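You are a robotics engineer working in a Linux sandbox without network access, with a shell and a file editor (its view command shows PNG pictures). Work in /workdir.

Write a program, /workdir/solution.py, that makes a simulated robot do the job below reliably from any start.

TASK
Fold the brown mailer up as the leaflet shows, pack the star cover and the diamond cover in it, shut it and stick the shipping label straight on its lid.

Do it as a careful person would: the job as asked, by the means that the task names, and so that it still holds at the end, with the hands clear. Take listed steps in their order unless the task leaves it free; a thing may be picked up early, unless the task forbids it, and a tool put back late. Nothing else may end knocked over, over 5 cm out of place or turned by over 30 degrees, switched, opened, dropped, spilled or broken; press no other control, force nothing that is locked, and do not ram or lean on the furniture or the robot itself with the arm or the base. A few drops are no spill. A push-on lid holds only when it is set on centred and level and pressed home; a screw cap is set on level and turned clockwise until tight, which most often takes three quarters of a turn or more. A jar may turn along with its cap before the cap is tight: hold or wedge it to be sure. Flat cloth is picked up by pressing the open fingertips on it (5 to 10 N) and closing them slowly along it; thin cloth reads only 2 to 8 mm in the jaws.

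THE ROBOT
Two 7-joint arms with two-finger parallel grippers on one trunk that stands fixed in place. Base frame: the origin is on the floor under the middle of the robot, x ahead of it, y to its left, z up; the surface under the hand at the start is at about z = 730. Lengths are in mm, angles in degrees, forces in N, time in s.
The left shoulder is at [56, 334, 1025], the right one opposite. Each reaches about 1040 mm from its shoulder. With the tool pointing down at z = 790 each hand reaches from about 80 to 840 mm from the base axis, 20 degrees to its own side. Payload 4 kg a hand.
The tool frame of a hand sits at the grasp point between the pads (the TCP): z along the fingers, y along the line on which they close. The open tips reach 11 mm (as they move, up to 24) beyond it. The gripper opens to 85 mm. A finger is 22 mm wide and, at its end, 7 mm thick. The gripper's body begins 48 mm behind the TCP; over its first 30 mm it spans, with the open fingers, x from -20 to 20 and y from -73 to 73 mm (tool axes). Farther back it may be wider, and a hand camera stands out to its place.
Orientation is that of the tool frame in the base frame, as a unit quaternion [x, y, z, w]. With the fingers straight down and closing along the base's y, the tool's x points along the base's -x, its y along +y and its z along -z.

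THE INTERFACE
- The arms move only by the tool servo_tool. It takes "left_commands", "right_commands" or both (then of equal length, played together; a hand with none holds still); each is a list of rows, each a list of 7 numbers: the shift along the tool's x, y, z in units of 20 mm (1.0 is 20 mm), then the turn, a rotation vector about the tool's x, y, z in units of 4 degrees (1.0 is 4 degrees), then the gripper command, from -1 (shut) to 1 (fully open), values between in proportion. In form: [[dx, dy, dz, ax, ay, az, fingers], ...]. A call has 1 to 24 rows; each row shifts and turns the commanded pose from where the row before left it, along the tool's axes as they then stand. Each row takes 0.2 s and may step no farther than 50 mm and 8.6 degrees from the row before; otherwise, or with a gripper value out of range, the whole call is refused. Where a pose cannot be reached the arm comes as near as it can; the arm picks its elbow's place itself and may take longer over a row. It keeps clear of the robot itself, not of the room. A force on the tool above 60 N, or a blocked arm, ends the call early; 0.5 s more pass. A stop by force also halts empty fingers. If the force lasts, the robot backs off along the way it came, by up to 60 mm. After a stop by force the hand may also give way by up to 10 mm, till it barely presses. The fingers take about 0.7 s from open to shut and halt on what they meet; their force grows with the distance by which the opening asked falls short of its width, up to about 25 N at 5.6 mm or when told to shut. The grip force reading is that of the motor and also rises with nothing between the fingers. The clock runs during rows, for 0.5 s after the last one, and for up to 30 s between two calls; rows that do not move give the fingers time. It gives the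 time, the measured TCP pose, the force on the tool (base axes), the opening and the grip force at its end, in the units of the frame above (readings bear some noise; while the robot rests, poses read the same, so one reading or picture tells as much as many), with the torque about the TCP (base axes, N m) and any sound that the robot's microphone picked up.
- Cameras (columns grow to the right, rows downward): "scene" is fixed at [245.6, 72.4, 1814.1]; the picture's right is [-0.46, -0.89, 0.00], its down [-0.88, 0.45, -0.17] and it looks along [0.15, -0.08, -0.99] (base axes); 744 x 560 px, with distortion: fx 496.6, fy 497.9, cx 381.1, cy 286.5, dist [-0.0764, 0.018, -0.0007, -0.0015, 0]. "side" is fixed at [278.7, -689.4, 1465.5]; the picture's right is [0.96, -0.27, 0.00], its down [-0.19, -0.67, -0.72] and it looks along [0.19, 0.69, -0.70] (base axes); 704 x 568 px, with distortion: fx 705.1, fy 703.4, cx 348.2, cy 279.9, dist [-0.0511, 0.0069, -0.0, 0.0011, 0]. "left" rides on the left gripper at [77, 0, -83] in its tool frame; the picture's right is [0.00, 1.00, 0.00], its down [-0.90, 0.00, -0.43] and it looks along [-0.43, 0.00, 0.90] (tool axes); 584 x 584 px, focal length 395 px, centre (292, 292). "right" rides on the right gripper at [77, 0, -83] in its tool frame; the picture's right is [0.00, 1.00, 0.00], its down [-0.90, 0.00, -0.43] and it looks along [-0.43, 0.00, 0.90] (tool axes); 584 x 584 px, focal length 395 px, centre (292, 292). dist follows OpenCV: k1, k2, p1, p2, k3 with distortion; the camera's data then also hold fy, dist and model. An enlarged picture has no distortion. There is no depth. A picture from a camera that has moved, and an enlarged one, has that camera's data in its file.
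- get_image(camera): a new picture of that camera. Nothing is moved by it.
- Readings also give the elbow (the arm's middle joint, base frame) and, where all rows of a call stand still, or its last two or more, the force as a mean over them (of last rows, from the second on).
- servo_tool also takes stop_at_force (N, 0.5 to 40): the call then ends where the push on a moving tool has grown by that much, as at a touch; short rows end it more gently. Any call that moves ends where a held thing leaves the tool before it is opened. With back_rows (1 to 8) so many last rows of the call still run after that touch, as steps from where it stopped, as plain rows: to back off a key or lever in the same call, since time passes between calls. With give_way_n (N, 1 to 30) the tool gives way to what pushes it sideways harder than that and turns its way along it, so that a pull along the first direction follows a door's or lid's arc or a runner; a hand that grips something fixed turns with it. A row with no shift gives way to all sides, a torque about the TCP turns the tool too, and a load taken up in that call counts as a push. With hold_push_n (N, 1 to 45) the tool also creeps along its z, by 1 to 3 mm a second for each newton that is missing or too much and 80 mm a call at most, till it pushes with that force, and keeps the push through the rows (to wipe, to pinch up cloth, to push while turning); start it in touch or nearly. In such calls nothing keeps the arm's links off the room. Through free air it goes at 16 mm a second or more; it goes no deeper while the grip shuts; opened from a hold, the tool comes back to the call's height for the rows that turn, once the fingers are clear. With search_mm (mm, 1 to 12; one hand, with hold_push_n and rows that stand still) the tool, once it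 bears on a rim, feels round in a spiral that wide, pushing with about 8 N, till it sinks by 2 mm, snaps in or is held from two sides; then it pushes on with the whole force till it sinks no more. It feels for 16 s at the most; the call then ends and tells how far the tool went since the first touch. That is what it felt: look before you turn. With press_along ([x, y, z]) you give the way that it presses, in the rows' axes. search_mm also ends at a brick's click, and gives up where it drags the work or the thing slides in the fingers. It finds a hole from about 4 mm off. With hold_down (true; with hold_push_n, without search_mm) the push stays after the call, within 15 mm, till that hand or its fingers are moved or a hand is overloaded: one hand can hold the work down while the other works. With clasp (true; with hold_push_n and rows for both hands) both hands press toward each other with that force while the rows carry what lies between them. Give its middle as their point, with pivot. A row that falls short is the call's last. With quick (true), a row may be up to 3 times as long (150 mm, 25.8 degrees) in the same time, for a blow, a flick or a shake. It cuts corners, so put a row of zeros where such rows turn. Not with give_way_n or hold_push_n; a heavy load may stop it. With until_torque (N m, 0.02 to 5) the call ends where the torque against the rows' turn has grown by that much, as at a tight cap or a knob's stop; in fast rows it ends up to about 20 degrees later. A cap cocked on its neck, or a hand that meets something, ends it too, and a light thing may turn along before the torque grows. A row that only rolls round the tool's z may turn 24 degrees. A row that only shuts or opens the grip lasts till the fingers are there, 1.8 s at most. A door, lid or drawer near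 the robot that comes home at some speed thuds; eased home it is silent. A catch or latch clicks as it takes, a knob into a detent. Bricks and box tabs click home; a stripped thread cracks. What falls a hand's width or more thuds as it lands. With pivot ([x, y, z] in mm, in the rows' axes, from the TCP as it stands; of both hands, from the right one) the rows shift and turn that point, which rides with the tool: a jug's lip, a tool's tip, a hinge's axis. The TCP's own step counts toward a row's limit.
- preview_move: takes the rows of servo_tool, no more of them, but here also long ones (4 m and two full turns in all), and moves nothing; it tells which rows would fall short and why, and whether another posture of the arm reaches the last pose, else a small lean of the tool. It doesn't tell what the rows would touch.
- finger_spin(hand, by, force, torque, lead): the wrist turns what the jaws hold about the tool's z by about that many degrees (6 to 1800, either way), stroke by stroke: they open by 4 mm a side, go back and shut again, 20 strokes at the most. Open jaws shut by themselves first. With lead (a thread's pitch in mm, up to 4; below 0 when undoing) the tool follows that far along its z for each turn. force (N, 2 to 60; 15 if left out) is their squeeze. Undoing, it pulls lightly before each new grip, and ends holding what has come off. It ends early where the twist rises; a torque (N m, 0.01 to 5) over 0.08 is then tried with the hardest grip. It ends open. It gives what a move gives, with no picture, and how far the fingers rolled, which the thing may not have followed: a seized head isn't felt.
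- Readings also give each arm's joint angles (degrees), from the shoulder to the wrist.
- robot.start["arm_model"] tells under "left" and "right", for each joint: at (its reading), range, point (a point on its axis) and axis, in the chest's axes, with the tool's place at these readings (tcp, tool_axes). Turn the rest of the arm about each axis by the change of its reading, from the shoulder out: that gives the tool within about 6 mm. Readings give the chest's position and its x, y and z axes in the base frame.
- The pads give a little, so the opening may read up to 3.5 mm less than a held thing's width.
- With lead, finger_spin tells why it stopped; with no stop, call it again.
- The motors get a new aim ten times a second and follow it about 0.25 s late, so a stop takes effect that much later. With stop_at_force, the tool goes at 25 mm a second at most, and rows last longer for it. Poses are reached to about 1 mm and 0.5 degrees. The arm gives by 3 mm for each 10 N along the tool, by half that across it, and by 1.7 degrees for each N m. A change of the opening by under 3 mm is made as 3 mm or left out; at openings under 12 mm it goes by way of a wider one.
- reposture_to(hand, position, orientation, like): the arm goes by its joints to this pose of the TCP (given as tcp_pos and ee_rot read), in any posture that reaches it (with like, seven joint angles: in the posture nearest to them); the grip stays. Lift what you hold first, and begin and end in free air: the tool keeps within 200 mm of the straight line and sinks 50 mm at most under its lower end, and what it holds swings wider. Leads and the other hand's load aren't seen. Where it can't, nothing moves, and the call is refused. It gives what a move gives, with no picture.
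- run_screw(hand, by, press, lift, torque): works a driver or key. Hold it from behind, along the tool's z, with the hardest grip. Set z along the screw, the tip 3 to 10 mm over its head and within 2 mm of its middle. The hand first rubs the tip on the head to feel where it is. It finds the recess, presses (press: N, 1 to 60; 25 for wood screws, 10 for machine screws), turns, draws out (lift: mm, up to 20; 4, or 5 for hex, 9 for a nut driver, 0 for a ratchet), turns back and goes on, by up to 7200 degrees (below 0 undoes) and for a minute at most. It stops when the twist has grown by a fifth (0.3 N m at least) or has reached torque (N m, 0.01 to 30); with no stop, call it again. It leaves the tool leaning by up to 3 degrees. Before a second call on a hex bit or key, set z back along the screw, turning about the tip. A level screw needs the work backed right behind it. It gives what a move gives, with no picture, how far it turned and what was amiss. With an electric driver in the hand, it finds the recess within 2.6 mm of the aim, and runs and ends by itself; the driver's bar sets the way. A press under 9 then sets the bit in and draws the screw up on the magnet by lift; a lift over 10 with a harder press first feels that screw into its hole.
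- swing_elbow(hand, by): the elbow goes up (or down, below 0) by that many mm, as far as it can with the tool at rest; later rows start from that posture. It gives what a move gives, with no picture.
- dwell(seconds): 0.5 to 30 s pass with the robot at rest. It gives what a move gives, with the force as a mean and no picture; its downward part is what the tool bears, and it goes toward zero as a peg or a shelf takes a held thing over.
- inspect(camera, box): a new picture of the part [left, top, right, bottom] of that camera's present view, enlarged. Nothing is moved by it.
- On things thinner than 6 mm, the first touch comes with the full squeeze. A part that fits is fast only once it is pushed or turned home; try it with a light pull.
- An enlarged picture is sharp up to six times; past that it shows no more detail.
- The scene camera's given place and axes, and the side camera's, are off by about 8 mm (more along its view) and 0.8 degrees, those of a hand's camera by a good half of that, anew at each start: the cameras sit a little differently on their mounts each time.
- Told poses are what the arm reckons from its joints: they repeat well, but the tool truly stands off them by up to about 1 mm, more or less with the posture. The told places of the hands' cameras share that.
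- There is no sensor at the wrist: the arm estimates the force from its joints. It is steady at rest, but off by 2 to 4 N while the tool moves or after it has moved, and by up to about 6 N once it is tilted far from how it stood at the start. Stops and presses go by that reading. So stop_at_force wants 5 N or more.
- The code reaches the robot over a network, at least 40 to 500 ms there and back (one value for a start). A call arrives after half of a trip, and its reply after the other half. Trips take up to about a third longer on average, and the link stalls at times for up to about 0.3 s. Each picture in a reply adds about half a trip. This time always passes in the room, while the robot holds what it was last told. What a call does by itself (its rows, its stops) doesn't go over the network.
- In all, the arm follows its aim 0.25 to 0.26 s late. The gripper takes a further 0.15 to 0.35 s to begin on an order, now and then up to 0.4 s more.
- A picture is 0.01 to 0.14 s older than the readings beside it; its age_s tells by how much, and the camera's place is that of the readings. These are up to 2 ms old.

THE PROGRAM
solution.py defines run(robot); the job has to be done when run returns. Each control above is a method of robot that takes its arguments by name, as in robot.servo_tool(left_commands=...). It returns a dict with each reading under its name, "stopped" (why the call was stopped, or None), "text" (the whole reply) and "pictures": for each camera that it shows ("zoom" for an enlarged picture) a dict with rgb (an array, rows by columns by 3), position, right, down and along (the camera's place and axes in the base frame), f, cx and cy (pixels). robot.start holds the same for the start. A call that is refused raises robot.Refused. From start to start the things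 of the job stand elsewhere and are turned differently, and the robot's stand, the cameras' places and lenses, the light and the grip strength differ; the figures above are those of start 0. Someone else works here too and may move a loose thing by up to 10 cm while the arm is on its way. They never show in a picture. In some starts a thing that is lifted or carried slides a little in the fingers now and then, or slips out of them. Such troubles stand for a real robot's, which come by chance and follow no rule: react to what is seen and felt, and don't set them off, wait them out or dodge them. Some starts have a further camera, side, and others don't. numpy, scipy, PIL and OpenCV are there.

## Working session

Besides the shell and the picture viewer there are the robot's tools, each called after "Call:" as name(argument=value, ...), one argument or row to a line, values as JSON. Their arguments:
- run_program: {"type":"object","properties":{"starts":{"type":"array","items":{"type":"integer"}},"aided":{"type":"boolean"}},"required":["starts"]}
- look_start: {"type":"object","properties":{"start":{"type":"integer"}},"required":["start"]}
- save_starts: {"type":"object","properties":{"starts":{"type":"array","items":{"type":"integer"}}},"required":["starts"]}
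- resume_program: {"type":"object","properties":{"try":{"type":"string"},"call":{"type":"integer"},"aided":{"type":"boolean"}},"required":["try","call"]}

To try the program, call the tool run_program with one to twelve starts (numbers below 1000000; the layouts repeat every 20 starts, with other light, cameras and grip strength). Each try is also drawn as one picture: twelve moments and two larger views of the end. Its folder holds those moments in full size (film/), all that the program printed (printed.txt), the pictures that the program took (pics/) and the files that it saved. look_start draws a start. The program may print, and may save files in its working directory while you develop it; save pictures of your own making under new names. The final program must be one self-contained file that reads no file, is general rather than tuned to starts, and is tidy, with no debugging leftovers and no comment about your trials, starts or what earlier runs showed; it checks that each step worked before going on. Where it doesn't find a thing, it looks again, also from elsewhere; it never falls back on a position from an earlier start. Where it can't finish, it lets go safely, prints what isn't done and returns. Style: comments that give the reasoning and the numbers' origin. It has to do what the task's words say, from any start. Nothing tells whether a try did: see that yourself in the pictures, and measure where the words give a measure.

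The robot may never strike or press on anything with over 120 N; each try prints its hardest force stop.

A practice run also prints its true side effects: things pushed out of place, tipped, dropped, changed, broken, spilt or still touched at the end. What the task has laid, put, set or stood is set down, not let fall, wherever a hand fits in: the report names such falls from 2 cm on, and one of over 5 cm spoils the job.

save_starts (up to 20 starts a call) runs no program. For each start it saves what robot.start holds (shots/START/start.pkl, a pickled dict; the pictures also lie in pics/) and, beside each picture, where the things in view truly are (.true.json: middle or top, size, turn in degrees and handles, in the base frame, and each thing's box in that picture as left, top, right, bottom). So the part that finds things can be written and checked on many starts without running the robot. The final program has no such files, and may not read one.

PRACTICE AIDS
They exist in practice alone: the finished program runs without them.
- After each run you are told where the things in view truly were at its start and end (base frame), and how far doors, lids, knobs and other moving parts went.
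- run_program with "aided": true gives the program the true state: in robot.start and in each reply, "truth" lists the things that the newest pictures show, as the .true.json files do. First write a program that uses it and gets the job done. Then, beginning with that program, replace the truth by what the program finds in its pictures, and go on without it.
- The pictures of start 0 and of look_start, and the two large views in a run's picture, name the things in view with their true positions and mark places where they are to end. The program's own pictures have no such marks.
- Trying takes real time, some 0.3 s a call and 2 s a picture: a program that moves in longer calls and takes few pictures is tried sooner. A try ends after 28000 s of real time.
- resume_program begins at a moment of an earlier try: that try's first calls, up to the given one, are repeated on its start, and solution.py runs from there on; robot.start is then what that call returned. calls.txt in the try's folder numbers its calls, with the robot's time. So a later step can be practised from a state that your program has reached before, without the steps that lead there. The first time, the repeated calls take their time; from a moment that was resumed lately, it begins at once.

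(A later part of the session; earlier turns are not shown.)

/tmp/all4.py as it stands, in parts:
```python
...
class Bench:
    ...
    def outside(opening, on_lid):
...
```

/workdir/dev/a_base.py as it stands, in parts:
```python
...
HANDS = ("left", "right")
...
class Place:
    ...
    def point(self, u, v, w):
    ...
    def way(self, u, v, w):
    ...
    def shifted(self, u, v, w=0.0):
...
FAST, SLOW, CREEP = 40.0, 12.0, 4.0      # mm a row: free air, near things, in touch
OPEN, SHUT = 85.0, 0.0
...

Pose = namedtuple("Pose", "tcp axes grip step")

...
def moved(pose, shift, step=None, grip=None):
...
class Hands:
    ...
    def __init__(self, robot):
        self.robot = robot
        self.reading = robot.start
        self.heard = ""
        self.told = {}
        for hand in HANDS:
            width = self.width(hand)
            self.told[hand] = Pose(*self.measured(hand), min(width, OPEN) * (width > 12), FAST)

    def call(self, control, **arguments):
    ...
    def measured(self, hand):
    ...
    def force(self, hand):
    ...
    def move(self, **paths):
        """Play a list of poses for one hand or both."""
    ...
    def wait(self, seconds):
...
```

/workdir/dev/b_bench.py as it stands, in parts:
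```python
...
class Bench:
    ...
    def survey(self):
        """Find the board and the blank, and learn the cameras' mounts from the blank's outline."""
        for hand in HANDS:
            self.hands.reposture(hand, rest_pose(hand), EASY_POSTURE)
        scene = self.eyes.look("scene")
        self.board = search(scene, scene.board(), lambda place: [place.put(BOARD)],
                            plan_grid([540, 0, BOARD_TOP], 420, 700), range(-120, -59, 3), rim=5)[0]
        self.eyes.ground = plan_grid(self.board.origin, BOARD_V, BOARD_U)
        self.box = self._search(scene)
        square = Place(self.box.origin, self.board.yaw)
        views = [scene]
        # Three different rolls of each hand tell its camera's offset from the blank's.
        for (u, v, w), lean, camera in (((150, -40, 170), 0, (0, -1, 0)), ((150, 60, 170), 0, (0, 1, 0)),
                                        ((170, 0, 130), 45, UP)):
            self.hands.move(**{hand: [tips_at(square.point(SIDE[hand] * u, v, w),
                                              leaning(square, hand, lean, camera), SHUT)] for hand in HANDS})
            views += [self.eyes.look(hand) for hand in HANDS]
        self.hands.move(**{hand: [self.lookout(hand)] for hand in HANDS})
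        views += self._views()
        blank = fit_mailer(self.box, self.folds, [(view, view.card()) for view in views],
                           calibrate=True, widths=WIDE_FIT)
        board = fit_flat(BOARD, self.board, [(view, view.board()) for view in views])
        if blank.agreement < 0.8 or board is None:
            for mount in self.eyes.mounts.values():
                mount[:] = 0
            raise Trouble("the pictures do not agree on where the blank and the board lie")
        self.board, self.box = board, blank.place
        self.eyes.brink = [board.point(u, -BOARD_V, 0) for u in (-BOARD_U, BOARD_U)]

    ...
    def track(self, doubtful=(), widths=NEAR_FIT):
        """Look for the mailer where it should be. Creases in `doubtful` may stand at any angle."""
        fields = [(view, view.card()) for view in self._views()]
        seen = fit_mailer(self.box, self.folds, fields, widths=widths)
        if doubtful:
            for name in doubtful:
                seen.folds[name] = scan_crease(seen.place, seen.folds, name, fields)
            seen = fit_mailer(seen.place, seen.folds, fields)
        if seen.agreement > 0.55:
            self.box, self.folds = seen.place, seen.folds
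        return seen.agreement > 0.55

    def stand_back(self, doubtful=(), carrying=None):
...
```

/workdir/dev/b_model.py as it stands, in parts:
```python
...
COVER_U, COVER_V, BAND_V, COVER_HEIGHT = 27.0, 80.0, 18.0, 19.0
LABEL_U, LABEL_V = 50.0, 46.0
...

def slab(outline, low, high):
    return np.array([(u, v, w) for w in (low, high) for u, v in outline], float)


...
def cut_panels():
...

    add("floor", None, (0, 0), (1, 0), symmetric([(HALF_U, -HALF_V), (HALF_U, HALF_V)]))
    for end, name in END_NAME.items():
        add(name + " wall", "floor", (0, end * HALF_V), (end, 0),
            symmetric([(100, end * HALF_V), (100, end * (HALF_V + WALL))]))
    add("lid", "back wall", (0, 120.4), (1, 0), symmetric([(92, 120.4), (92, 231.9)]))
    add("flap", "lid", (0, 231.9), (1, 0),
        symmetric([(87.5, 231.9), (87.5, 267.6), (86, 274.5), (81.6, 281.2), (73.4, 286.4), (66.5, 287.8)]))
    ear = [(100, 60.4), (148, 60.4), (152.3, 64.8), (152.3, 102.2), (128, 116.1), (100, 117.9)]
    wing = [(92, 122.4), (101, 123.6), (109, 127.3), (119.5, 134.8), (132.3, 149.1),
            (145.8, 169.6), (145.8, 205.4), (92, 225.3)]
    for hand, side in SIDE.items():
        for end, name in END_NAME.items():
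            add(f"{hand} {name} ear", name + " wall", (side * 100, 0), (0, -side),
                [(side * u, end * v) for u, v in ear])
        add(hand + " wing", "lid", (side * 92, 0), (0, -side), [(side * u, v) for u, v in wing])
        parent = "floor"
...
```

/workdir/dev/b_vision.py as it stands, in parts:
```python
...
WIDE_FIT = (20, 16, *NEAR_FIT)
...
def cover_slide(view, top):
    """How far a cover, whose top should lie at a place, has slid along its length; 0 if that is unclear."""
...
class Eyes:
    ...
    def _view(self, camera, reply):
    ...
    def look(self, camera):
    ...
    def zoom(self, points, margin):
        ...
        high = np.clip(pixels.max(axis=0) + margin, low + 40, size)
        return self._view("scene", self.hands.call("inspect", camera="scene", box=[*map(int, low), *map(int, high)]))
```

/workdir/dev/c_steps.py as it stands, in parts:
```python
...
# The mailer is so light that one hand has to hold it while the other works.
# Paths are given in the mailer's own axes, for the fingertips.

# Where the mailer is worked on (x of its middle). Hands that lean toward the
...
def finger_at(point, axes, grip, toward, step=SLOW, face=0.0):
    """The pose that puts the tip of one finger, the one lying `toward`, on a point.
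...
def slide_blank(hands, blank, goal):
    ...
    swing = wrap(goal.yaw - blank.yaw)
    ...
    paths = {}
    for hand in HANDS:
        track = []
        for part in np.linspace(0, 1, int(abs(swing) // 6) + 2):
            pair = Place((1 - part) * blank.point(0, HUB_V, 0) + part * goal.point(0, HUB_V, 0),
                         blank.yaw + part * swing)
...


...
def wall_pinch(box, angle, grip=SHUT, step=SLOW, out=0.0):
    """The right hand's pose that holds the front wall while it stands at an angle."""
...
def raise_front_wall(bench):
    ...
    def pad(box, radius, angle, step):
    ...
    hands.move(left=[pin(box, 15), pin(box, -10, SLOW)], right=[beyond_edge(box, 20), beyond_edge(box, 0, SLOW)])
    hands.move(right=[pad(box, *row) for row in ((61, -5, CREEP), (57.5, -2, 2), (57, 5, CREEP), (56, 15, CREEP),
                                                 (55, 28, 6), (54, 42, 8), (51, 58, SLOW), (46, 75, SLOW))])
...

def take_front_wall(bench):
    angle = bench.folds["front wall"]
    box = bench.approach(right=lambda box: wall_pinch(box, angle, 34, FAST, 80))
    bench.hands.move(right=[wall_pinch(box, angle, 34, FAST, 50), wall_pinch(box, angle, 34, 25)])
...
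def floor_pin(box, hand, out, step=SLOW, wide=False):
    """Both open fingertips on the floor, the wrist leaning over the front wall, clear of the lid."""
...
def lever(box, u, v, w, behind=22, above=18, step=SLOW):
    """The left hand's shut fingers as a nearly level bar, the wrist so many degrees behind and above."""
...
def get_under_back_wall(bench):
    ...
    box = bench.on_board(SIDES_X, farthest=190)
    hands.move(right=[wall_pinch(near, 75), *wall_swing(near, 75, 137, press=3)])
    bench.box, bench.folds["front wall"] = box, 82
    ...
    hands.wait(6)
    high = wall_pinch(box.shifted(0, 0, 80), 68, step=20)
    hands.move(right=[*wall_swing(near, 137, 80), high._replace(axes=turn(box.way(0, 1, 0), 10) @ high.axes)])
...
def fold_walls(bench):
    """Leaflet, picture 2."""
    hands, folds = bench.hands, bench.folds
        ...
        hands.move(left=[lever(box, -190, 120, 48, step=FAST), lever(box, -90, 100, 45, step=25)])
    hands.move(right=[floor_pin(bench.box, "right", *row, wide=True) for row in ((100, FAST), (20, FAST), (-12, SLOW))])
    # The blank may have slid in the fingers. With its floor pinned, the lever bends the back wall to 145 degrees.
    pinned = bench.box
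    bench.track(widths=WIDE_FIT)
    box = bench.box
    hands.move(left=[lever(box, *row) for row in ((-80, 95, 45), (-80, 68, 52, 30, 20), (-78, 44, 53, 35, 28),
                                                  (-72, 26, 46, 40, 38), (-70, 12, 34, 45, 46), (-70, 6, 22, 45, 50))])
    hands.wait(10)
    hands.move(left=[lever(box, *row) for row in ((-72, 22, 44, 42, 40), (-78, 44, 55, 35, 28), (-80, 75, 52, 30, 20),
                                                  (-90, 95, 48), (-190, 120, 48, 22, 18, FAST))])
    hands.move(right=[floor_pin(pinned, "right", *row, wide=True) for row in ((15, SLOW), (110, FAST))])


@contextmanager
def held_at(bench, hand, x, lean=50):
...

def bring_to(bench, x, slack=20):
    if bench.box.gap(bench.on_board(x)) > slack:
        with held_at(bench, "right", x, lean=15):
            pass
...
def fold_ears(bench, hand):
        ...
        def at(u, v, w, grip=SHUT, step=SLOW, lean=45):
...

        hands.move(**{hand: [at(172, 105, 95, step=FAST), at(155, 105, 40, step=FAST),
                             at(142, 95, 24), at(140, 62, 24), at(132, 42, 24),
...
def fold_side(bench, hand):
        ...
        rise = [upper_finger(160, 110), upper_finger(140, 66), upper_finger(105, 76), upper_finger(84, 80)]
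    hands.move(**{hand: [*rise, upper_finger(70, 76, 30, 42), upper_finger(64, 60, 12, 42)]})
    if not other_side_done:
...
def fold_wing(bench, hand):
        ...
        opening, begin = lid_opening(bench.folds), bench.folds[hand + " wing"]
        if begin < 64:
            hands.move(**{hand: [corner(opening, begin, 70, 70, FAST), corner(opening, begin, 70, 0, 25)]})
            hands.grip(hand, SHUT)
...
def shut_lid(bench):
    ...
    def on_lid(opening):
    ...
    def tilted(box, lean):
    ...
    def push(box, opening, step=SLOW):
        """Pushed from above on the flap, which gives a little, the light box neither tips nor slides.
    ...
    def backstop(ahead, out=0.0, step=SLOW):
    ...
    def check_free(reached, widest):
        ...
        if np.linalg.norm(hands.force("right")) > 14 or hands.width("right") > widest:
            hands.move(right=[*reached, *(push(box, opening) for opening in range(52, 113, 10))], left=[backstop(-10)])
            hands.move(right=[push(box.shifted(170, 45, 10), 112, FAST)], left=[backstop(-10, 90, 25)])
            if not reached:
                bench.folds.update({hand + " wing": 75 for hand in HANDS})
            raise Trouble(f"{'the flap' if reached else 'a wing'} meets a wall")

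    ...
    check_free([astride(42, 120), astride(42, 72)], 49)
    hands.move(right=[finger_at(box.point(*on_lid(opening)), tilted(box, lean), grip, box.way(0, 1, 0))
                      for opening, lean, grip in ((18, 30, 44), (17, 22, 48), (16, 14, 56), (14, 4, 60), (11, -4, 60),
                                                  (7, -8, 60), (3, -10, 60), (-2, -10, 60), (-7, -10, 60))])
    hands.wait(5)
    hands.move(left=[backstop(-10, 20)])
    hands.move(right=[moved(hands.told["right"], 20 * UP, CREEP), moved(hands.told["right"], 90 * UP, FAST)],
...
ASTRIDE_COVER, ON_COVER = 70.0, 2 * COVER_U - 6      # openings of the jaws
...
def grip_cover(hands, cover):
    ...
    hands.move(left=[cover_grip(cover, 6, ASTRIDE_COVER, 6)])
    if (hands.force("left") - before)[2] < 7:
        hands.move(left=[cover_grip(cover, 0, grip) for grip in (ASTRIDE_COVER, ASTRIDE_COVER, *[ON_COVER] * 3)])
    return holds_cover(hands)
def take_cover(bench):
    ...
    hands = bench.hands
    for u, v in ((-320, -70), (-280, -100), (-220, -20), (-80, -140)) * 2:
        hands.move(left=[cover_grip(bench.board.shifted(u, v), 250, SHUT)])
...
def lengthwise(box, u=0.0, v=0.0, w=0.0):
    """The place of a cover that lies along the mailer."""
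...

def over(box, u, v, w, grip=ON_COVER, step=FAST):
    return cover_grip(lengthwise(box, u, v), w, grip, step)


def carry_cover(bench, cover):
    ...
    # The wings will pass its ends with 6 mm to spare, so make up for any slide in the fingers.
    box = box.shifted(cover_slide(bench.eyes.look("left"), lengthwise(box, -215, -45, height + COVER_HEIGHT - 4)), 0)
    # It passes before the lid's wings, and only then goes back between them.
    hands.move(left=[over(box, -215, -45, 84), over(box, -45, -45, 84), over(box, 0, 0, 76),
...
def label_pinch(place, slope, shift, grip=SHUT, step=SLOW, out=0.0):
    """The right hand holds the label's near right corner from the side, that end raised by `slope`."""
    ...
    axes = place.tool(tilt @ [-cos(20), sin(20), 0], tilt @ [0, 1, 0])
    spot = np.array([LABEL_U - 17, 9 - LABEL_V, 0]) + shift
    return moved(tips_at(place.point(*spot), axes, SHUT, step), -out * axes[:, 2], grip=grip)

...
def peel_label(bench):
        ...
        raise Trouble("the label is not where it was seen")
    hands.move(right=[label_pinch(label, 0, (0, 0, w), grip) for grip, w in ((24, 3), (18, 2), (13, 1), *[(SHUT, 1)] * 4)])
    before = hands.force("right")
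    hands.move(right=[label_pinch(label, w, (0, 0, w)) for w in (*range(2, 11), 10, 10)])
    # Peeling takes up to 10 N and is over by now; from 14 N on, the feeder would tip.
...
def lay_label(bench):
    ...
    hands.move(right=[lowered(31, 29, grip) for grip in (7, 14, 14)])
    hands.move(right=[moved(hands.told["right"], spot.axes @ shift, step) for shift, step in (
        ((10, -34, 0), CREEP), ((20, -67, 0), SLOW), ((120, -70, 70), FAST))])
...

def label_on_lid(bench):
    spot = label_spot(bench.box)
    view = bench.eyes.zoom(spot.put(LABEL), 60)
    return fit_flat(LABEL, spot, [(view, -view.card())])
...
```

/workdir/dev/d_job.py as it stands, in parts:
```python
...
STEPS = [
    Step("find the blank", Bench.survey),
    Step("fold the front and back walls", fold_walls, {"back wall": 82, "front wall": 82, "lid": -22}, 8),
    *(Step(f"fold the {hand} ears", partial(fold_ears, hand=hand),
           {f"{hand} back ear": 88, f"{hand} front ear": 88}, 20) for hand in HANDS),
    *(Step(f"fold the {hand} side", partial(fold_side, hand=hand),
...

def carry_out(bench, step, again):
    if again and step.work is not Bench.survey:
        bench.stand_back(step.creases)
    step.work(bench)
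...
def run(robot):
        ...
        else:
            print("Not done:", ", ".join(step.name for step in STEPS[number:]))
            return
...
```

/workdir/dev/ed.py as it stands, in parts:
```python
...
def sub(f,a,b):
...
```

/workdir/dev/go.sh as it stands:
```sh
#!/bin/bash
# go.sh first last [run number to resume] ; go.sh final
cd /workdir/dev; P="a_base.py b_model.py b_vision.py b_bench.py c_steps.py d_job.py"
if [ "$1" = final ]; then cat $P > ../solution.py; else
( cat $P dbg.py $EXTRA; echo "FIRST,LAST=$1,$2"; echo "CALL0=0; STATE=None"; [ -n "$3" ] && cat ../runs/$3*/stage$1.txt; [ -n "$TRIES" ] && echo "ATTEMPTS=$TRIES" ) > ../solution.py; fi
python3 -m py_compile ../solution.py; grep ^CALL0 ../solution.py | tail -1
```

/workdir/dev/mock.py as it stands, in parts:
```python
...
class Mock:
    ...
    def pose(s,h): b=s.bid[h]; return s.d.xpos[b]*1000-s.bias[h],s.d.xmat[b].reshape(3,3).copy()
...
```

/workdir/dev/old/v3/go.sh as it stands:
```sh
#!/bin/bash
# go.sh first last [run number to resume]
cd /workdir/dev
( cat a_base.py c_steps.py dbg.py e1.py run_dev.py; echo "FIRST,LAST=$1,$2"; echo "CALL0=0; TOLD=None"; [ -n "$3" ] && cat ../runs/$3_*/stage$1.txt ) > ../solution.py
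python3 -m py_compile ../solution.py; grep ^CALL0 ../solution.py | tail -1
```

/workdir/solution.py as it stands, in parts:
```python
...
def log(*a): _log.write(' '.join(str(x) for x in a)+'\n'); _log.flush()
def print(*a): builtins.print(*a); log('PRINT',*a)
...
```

```bash
cd /workdir; for d in runs/059_*; do echo "$d: $(grep -c 'out of reach' $d/log.txt) reach, $(grep -c stopped: $d/log.txt) stops, heard: $(grep -o 'heard:.*' $d/log.txt | sort | uniq -c | tr '\n' ' ' | tr -s ' ')"; done; echo; grep -n -B16 -A3 "PRINT Trying" runs/059_start11/log.txt | cut -c1-190; echo; grep -n -B18 -A2 "PRINT Trying" runs/059_start10/log.txt | cut -c1-190
```

```text
runs/059_start10: 0 reach, 6 stops, heard:  2 heard: click, click 
runs/059_start11: 0 reach, 6 stops, heard:  2 heard: click, click 
runs/059_start13: 0 reach, 3 stops, heard:  2 heard: click, click 
runs/059_start14: 0 reach, 3 stops, heard:  2 heard: click, click 
runs/059_start15: 0 reach, 7 stops, heard:  2 heard: click, click 
runs/059_start16: 0 reach, 4 stops, heard:  2 heard: click, click 
runs/059_start18: 0 reach, 8 stops, heard:  2 heard: click, click 
runs/059_start19: 0 reach, 6 stops, heard:  2 heard: click, click 
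runs/059_start21: 1 reach, 4 stops, heard:  2 heard: click, click 
runs/059_start23: 0 reach, 4 stops, heard:  2 heard: click, click 
runs/059_start27: 0 reach, 3 stops, heard:  2 heard: click, click 
runs/059_start5: 0 reach, 4 stops, heard:  2 heard: click, click 

12---- step 1 ends at call 21, real 38s q -57,69,-74,115,12,35,83 -72,69,-70,101,7,60,100
13-=== fold the front and back walls 
14-[23 35s] slide_blank:15 l:d1,0,1 F1,0,1 w0.0 r:d0,0,0 F-1,0,2 w0.0 M=(410,-80,740)-90 B=(528,-80,734)-90 
15-[24 38s] stand_back:4 l:d0,0,1 F-1,1,1 w0.0 r:d0,-1,0 F-5,-1,-2 w0.0  
16-   SEE 27 ag 0.97 err [ 1.8 -1.7] 0.2
17-[28 44s] approach:4 l:d0,-1,0 F0,2,1 w50.4 r:d-1,-1,-2 F-2,-2,2 w64.3  
18-   SEE 31 ag 0.94 err [ 2.1 -1. ] 0.1
19-[32 47s] raise_front_wall:17 l:d0,-1,9 F-3,7,22 w52.0 r:d-2,-1,-2 F-2,-1,1 w64.3  
20-[33 52s] raise_front_wall:18 l:d1,-2,9 F-2,6,22 w52.0 r:d-3,0,-2 F-9,-2,3 w65.2 fw=71 M=(412,-81,740)-89 
21-[34 55s] raise_front_wall:20 l:d1,-2,9 F-2,5,21 w52.0 r:d0,0,-1 F2,-3,2 w2.9 fw=75 M=(412,-81,741)-89 
22-  stopped: row 4 (left hand): the held thing left the tool; the commanded p
23-[36 58s] raise_front_wall:21 l:d0,0,1 F-2,2,0 w50.4 M=(413,-81,742)-90t1 
24-[37 62s] get_under_back_wall:6 r:d2,-1,3 F-3,0,8 w2.9 fw=137 M=(443,-96,740)-90 
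25-[38 64s] get_under_back_wall:8 l:d0,0,1 F-1,3,2 w0.0 r:d2,-1,2 F-2,0,8 w2.9 lfe=-3 rfe=-3 
26-  stopped: row 14 (right hand): the held thing left the tool; the commanded
27-[41 76s] get_under_back_wall:11 r:d0,-1,0 F-4,0,-1 w0.0 fw=72 lfe=-1 rfe=-1 M=(487,-74,741)-91 
28:PRINT Trying to fold the front and back walls: the front wall is not in the right hand's fingers
29-[42 78s] let_go:3 l:d0,0,0 F-2,3,3 w28.1 r:d0,0,0 F-4,0,-1 w28.1  
30-[43 81s] let_go:8 r:d0,1,1 F-1,-1,0 w28.1  
31-[44 85s] let_go:8 l:d0,0,0 F-1,5,1 w28.1  

135-   SEE 165 ag 1.00 err [ 0.4 -0.9] -0.1
136-[166 325s] held_at:14 l:d0,0,0 F-1,2,0 w29.9  
137-[167 327s] held_at:15 l:d0,-1,1 F0,2,0 w3.1 M=(487,-27,741)-90 
138-[168 328s] held_at:18 l:d0,-1,2 F2,2,2 w3.1 M=(486,-25,740)-90 
139-[169 330s] fold_wing:20 r:d1,1,0 F-1,0,0 w69.9  
140-[170 332s] fold_wing:21 r:d0,1,0 F0,0,0 w2.9  
141-[172 340s] fold_wing:23 r:d0,0,1 F-3,3,1 w3.1 l=-1 rw=118 M=(486,-27,740)-91 
142-[174 350s] fold_wing:26 r:d0,1,1 F0,2,0 w2.9 rw=70 M=(486,-25,740)-90 
143-[175 351s] fold_wing:27 r:d1,1,1 F1,1,0 w23.9 rw=68 
144-[176 352s] fold_wing:28 r:d0,1,0 F1,1,-1 w23.9  
145-[177 356s] fold_wing:29 r:d0,1,0 F-1,0,0 w60.1 M=(485,-25,740)-90 
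146-[178 359s] fold_wing:30 l:d1,3,2 F-3,8,3 w3.1 r:d5,-5,0 F2,-10,0 w57.2 l=-11 rw=107 M=(488,-20,741)-88 
147-[179 361s] fold_wing:31 r:d1,-3,0 F-2,-6,0 w56.7 M=(490,-18,741)-87 
148-  stopped: row 12 (right hand): the held thing left the tool; the commanded
149-[182 370s] fold_wing:34 r:d0,0,0 F1,0,-1 w40.0 rw=68 M=(485,-27,741)-90 
150-[183 372s] held_at:20 l:d0,0,0 F-1,1,-2 w20.0 M=(485,-27,740)-90 
151-[184 373s] stand_back:4 l:d0,0,1 F-1,1,-2 w20.0 r:d0,0,0 F-2,0,-1 w40.0  
152-   SEE 187 ag 1.00 err [ 0.3 -0.1] -0.2 l=-11 rw=69/68
153:PRINT Trying to fold the right wing: the right wing stands at 69 degrees
154-[188 376s] let_go:3 l:d0,0,0 F-1,1,-2 w48.1 r:d0,0,1 F-2,0,-3 w68.1  
155-[189 379s] let_go:8 l:d-1,0,0 F-2,2,-2 w48.1  
--
217-   SEE 260 covers diam [ 0.6 -1. ] 0.0
218-[261 491s] take_cover:8 l:d-1,0,0 F1,-1,0 w69.9  
219-   SEE 262 covers diam [0.6 0. ] 0.0
220-[263 492s] grip_cover:2 l:d-1,0,1 F1,-1,1 w69.9  
221-[264 494s] grip_cover:4 l:d-1,0,0 F1,0,-1 w69.9  
222-[265 496s] grip_cover:6 l:d0,0,0 F0,1,0 w54.1  
223-[266 497s] carry_cover:6 l:d-1,-1,1 F0,-1,-2 w54.1 D=(477,338,773)-90 
224-  stopped: row 13 (left hand): the held thing left the tool; the commanded 
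225-[268 501s] approach:4 l:d0,0,0 F1,-1,0 w47.3 D=(449,215,748)-16 
226-   SEE 271 ag 1.00 err [-0.3 -0.6] -0.1
227-[272 503s] carry_cover:9 l:d0,1,0 F1,-1,-2 w47.6  
228-[273 505s] take_fallen_cover:7 l:d0,0,0 F1,0,-1 w85.3  
229-   SEE 274 fallen None [485.0, -28.0, 751.0] [449.0, 215.0, 748.0]
230-[275 507s] take_fallen_cover:7 l:d0,1,0 F1,0,-1 w85.3  
231-   SEE 276 fallen None [485.0, -28.0, 751.0] [449.0, 215.0, 748.0]
232-[277 510s] feel_pile:3 l:d0,1,0 F0,0,0 w30.4  
233-[278 511s] feel_pile:6 l:d0,0,0 F-1,-1,0 w30.4  
234-[279 516s] feel_pile:8 l:d1,0,0 F2,-1,-1 w30.4  
235:PRINT Trying to pack the second cover: the cover does not lie in the mailer
236-[280 518s] let_go:3 l:d1,0,0 F2,-1,-1 w58.5 r:d0,0,0 F0,-1,0 w58.0  
237-[281 521s] let_go:8 r:d0,0,0 F0,0,-1 w58.0  
```

View /workdir/runs/059_start23/film.png

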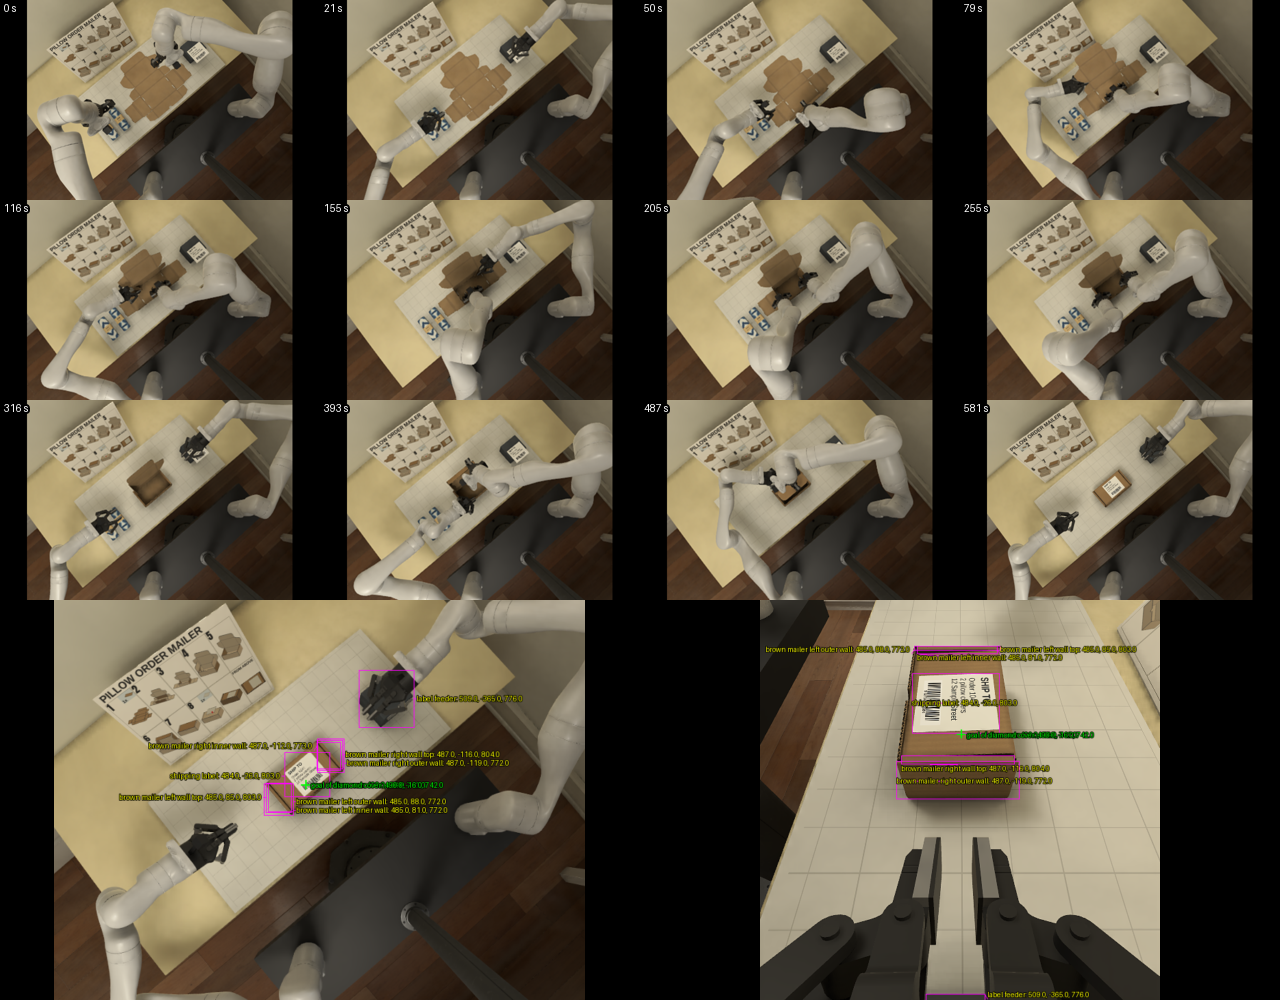

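```bash
cd /workdir/dev && ./go.sh final; cat > lint.py <<'E'
import ast,re,collections
src=open('/workdir/solution.py').read(); t=ast.parse(src)
use=collections.Counter([n.id for n in ast.walk(t) if isinstance(n,ast.Name) and isinstance(n.ctx,ast.Load)]+[n.attr for n in ast.walk(t) if isinstance(n,ast.Attribute) and isinstance(n.ctx,ast.Load)])
for n in ast.walk(t):
    if isinstance(n,(ast.FunctionDef,ast.ClassDef)) and not use[n.name] and n.name not in('run','__init__'): print('unused def',n.name)
    if isinstance(n,ast.Name) and isinstance(n.ctx,ast.Store) and not use[n.id] and n.id!='_': print('unused name',n.id,n.lineno)
    if isinstance(n,ast.FunctionDef):
        loc={m.id for m in ast.walk(n) if isinstance(m,ast.Name) and isinstance(m.ctx,ast.Load)}
        for a in [a.arg for a in n.args.args]+[m.id for m in ast.walk(n) if isinstance(m,ast.Name) and isinstance(m.ctx,ast.Store)]:
            if a not in loc and a not in('self','_'): print('unused local',n.name,a)
for i,l in enumerate(src.split('\n'),1):
    if len(l)>118 or l!=l.rstrip(): print('long',i,len(l))
print(len(src.split('\n')),'lines')
E
python3 lint.py; grep -hE "SEE slide|label ag" ../runs/059_*/log.txt | cut -c1-80 | sort | uniq -c | sort -rn | head -3; grep -h "out of reach" ../runs/059_start21/log.txt | cut -c1-200; grep -A1 "out of reach" ../runs/059_start21/log.txt | tail -1 | cut -c1-120; python3 - <<'E'
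import re,glob,collections,numpy as np
F=collections.defaultdict(list); ag=[]
for f in glob.glob('/workdir/runs/059_*/log.txt'):
    for l in open(f):
        m=re.match(r'\[\d+ \d+s\] (\S+)',l)
        if m:
            for x in re.findall(r' F(-?\d+),(-?\d+),(-?\d+)',l): F[m[1]].append(np.linalg.norm(list(map(int,x))))
        m=re.match(r' +SEE \d+ (\w+ )?ag ([\d.]+)',l)
        if m: ag.append((m[1],float(m[2])))
print({k:round(max(v)) for k,v in F.items() if max(v)>14})
for k in {a for a,_ in ag}: print(k,sorted(b for a,b in ag if a==k and b>0.05)[:8])
E
```

```text
long 994 120
long 1000 119
long 1265 119
long 1487 123
1614 lines
     20    SEE slide 0.0
      1    SEE slide 3.995337167423642
      1    SEE slide -4.042102719415766
  ! 42 right hand out of reach, : row 13 (row 13: the arm is stretched; short by 4.0 mm and 4.0 degrees)
[42 75s] get_under_back_wall:14 l:d0,0,0 F9,8,0 w0.0 r:d0,0,0 F-8,-5,13 w3.2 bw=26 fw=143 lbe=20 lfe=-12 lw=-44 low=-2 l
{'raise_front_wall:17': 29, 'raise_front_wall:18': 26, 'raise_front_wall:20': 27, 'get_under_back_wall:14': 18, 'fold_walls:13': 37, 'fold_walls:18': 35, 'fold_walls:21': 33, 'fold_ears:5': 29, 'fold_ears:10': 28, 'fold_ears:14': 27, 'fold_ears:15': 27, 'fold_side:34': 17, 'fold_side:37': 18, 'fold_side:43': 18, 'fold_side:44': 53, 'fold_side:46': 17, 'feel_pile:6': 20, 'lay_label:13': 16, 'lay_label:14': 16, 'lay_label:15': 16}
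board  [0.79, 0.89, 0.93, 0.94, 0.94, 0.95, 0.95, 0.96]
None [0.62, 0.7, 0.73, 0.76, 0.76, 0.77, 0.77, 0.77]
label  [0.61, 0.61, 0.61, 0.61, 0.61, 0.62, 0.62, 0.62]
calib  [0.93, 0.94, 0.94, 0.95, 0.95, 0.95, 0.95, 0.95]
```

```bash
cd /workdir/dev && python3 - <<'E'
from ed import *
s=open('a_base.py').read()
if not s.startswith('"""'):
    open('a_base.py','w').write('''"""Fold a card mailer as its leaflet shows, pack two covers in it, shut it and label it.

The mailer is modelled as hinged panels. That model is fitted to the outline of
the card in the scene camera and both hand cameras, which gives the mailer's
place and the angles of its creases. All paths are laid out in the mailer's own
axes. Each step is checked by sight, touch or sound, and is tried again if it
did not work; STEPS, at the end of the file, lists them.

Lengths are in mm, angles in degrees, forces in N.
"""

'''+s)
sub('a_base.py','''        for hand in HANDS:
            width = self.width(hand)
            self.told[hand] = Pose(*self.measured(hand), min(width, OPEN) * (width > 12), FAST)
''','')
sub('a_base.py','''        self.told = {}
''','''        self.told = {hand: Pose(*self.measured(hand), min(self.width(hand), OPEN), FAST) for hand in HANDS}
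''')
sub('a_base.py','''Pose = namedtuple(''','''# `grip` is the opening asked of the jaws, `step` the longest row on the way to the pose.
Pose = namedtuple(''')
sub('b_model.py','''def slab(outline''','''def slab(outline''')
sub('b_model.py','''    ear = [(100, 60.4)''','''    # Outlines of the right back ear and the right wing; the others are their mirror images.
    ear = [(100, 60.4)''')
sub('b_vision.py','''        return self._view("scene", self.hands.call("inspect", camera="scene", box=[*map(int, low), *map(int, high)]))
''','''        box = [*map(int, low), *map(int, high)]
        return self._view("scene", self.hands.call("inspect", camera="scene", box=box))
''')
sub('b_bench.py','''        scene = self.eyes.look("scene")
        self.board''','''        scene = self.eyes.look("scene")
        # The board is sought in the arms' whole reach, its long side within 30 degrees of facing the robot.
        self.board''')
sub('b_bench.py','''        if seen.agreement > 0.55:
            self.box, self.folds = seen.place, seen.folds
        return seen.agreement > 0.55
''','''        # A wrong fit can lie along one or two straight edges, but not along most of the outline.
        found = seen.agreement > 0.55
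        if found:
            self.box, self.folds = seen.place, seen.folds
        return found
''')
sub('c_steps.py','''# Paths are given in the mailer's own axes, for the fingertips.
''','''# Paths are given in the mailer's own axes, for the fingertips; their numbers
# follow from the panels' and the fingers' sizes. A press is made by aiming too
# deep: arm and fingers give about 0.45 mm for each newton.
''')
sub('c_steps.py','''    hands.move(right=[pad(box, *row) for row in ((61, -5''','''    # The pad comes in under the overhanging edge, then rises on an arc a little inside the wall's 63 mm.
    hands.move(right=[pad(box, *row) for row in ((61, -5''')
sub('c_steps.py','''def take_front_wall(bench):
''','''def take_front_wall(bench):
    """Pinch a front wall that already stands."""
''')
sub('c_steps.py','''    hands.move(right=[wall_pinch(near, 75), *wall_swing''','''    # From 137 degrees the wall springs back to 82.
    hands.move(right=[wall_pinch(near, 75), *wall_swing''')
sub('c_steps.py','''    high = wall_pinch(box.shifted(0, 0, 80)''','''    # The blank is lifted by 80 mm, its left side higher, and is set down with the lever under the back wall.
    high = wall_pinch(box.shifted(0, 0, 80)''')
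sub('c_steps.py','''    """Leaflet, picture 2."""''','''    """Leaflet, picture 2. Raise the front wall, then the back wall, going on from how they stand."""''')
sub('c_steps.py','''    hands.move(right=[floor_pin(bench.box, "right", *row, wide=True) for row in ((100, FAST), (20, FAST), (-12, SLOW))])
    # The blank may have slid in the fingers. With its floor pinned, the lever bends the back wall to 145 degrees.
    pinned = bench.box
    bench.track(widths=WIDE_FIT)
    box = bench.box
    hands.move(left=[lever(box, *row) for row in ((-80, 95, 45), (-80, 68, 52, 30, 20), (-78, 44, 53, 35, 28),
                                                  (-72, 26, 46, 40, 38), (-70, 12, 34, 45, 46), (-70, 6, 22, 45, 50))])
    hands.wait(10)
    hands.move(left=[lever(box, *row) for row in ((-72, 22, 44, 42, 40), (-78, 44, 55, 35, 28), (-80, 75, 52, 30, 20),
                                                  (-90, 95, 48), (-190, 120, 48, 22, 18, FAST))])
''','''    pinned = bench.box
    hands.move(right=[floor_pin(pinned, "right", *row, wide=True) for row in ((100, FAST), (20, FAST), (-12, SLOW))])
    # The blank may have slid in the fingers. With its floor pinned, the lever bends the back wall to 145 degrees.
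    bench.track(widths=WIDE_FIT)
    hands.move(left=[lever(bench.box, *row) for row in (
        (-80, 95, 45), (-80, 68, 52, 30, 20), (-78, 44, 53, 35, 28),
        (-72, 26, 46, 40, 38), (-70, 12, 34, 45, 46), (-70, 6, 22, 45, 50))])
    hands.wait(10)
    hands.move(left=[lever(bench.box, *row) for row in (
        (-72, 22, 44, 42, 40), (-78, 44, 55, 35, 28), (-80, 75, 52, 30, 20),
        (-90, 95, 48), (-190, 120, 48, 22, 18, FAST))])
''')
sub('c_steps.py','''def bring_to(bench, x, slack=20):
''','''def bring_to(bench, x, slack=20):
    """Pull the mailer to its place for the next step, if it lies more than `slack` off."""
''')
sub('c_steps.py','''        hands.move(**{hand: [at(172, 105, 95, step=FAST)''','''        # Shut fingers push the ear inward from outside. They open with one finger staying on
        # the ear and the other going behind the wall, and slide along the wall to the ear's middle.
        hands.move(**{hand: [at(172, 105, 95, step=FAST)''')
sub('c_steps.py','''    hands.move(**{hand: [*rise, upper_finger''','''    # One finger folds the inner wall over the ears, while the other keeps the outer wall upright.
    hands.move(**{hand: [*rise, upper_finger''')
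sub('c_steps.py','''        if begin < 64:
''','''        # From 119 degrees it springs back to about 68, far enough for the jaws to take it with the lid.
        if begin < 64:
''')
sub('c_steps.py','''            if not reached:
                bench.folds.update''','''            if not reached:
                # Against the lid's card a wing's angle is hard to see, so have both pinched again.
                bench.folds.update''')
sub('c_steps.py','''    hands.move(right=[finger_at(box.point(*on_lid(opening))''','''    # The front finger swings clear, and the rear one presses the lid home.
    hands.move(right=[finger_at(box.point(*on_lid(opening))''')
sub('c_steps.py','''    hands.move(right=[finger_at(box.point(*on_lid(opening)), tilted(box, lean), grip, box.way(0, 1, 0))
                      for opening, lean, grip in ((18, 30, 44), (17, 22, 48), (16, 14, 56), (14, 4, 60), (11, -4, 60),
                                                  (7, -8, 60), (3, -10, 60), (-2, -10, 60), (-7, -10, 60))])
''','''    hands.move(right=[finger_at(box.point(*on_lid(opening)), tilted(box, lean), grip, box.way(0, 1, 0))
                      for opening, lean, grip in ((18, 30, 44), (17, 22, 48), (16, 14, 56),
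                                                  (14, 4, 60), (11, -4, 60), (7, -8, 60),
                                                  (3, -10, 60), (-2, -10, 60), (-7, -10, 60))])
''')
sub('c_steps.py','''            hands.move(right=[*reached, *(push(box, opening) for opening in range(52, 113, 10))], left=[backstop(-10)])
''','''            hands.move(right=[*reached, *(push(box, opening) for opening in range(52, 113, 10))],
                       left=[backstop(-10)])
''')
sub('c_steps.py','''    for u, v in ((-320, -70), (-280''','''    # From 250 mm up, these views overlap to cover the board's left half.
    for u, v in ((-320, -70), (-280''')
sub('c_steps.py','''    if (hands.force("left") - before)[2] < 7:
''','''    # The force reading wanders by up to 4 N in free air.
    if (hands.force("left") - before)[2] < 7:
''')
sub('c_steps.py','''def over(box, u, v, w, grip=ON_COVER, step=FAST):
''','''def over(box, u, v, w, grip=ON_COVER, step=FAST):
    """The left hand's pose that holds a cover along the mailer, its underside at the height w."""
''')
sub('c_steps.py','''    box = box.shifted(cover_slide(bench.eyes.look("left"), lengthwise(box, -215, -45, height + COVER_HEIGHT - 4)), 0)
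''','''    slide = cover_slide(bench.eyes.look("left"), lengthwise(box, -215, -45, height + COVER_HEIGHT - 4))
    box = box.shifted(slide, 0)
''')
sub('c_steps.py','''    hands.move(right=[label_pinch(label, 0, (0, 0, w), grip) for grip, w in ((24, 3), (18, 2), (13, 1), *[(SHUT, 1)] * 4)])
''','''    hands.move(right=[label_pinch(label, 0, (0, 0, w), grip)
                      for grip, w in ((24, 3), (18, 2), (13, 1), *[(SHUT, 1)] * 4)])
''')
sub('c_steps.py','''    spot = np.array([LABEL_U - 17, 9 - LABEL_V, 0]) + shift
''','''    # The label sticks out of the feeder by 24 mm, which just leaves room for a finger's 22 mm.
    spot = np.array([LABEL_U - 17, 9 - LABEL_V, 0]) + shift
''')
sub('c_steps.py','''    hands.move(right=[moved(hands.told["right"], spot.axes''','''    # The lower finger is on the glue, so it is drawn off slowly, along the label.
    hands.move(right=[moved(hands.told["right"], spot.axes''')
sub('c_steps.py','''def label_on_lid(bench):
''','''def label_on_lid(bench):
    """The place of the label, seen as a gap in the lid's card; or None."""
''')
sub('d_job.py','''def carry_out(bench, step, again):
''','''def carry_out(bench, step, again):
    """Do a step and look at its result. Before a repeat, see how far the last attempt came."""
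''')
sub('d_job.py','''", ".join(step.name for step in STEPS[number:])''','''", ".join(left_over.name for left_over in STEPS[number:])''')
E
./go.sh final; python3 lint.py; mkdir -p old/v7 && cp a_base.py b_*.py c_steps.py d_job.py old/v7/; cp ../solution.py old/v7/solution.py; timeout 550 python3 t.py 3 0 12; grep -E "PRINT|---" /tmp/mlog3.txt | cut -c1-90 | tail -4
```

```text
1653 lines
The mailer is folded, packed, shut and labelled.
--- step 10 ends at call 240, real 88s q -12,44,14,105,-60,81,154 -53,55,-47,101,-22,56,12
--- step 11 ends at call 266, real 92s q -20,43,4,104,-56,76,150 -53,55,-47,101,-22,56,121
--- step 12 ends at call 283, real 99s q -21,43,2,104,-56,75,150 -55,58,-52,101,-16,53,116
PRINT The mailer is folded, packed, shut and labelled.
```

```bash
cd /workdir && cmp solution.py dev/old/v7/solution.py && echo same
```

```text
same
```

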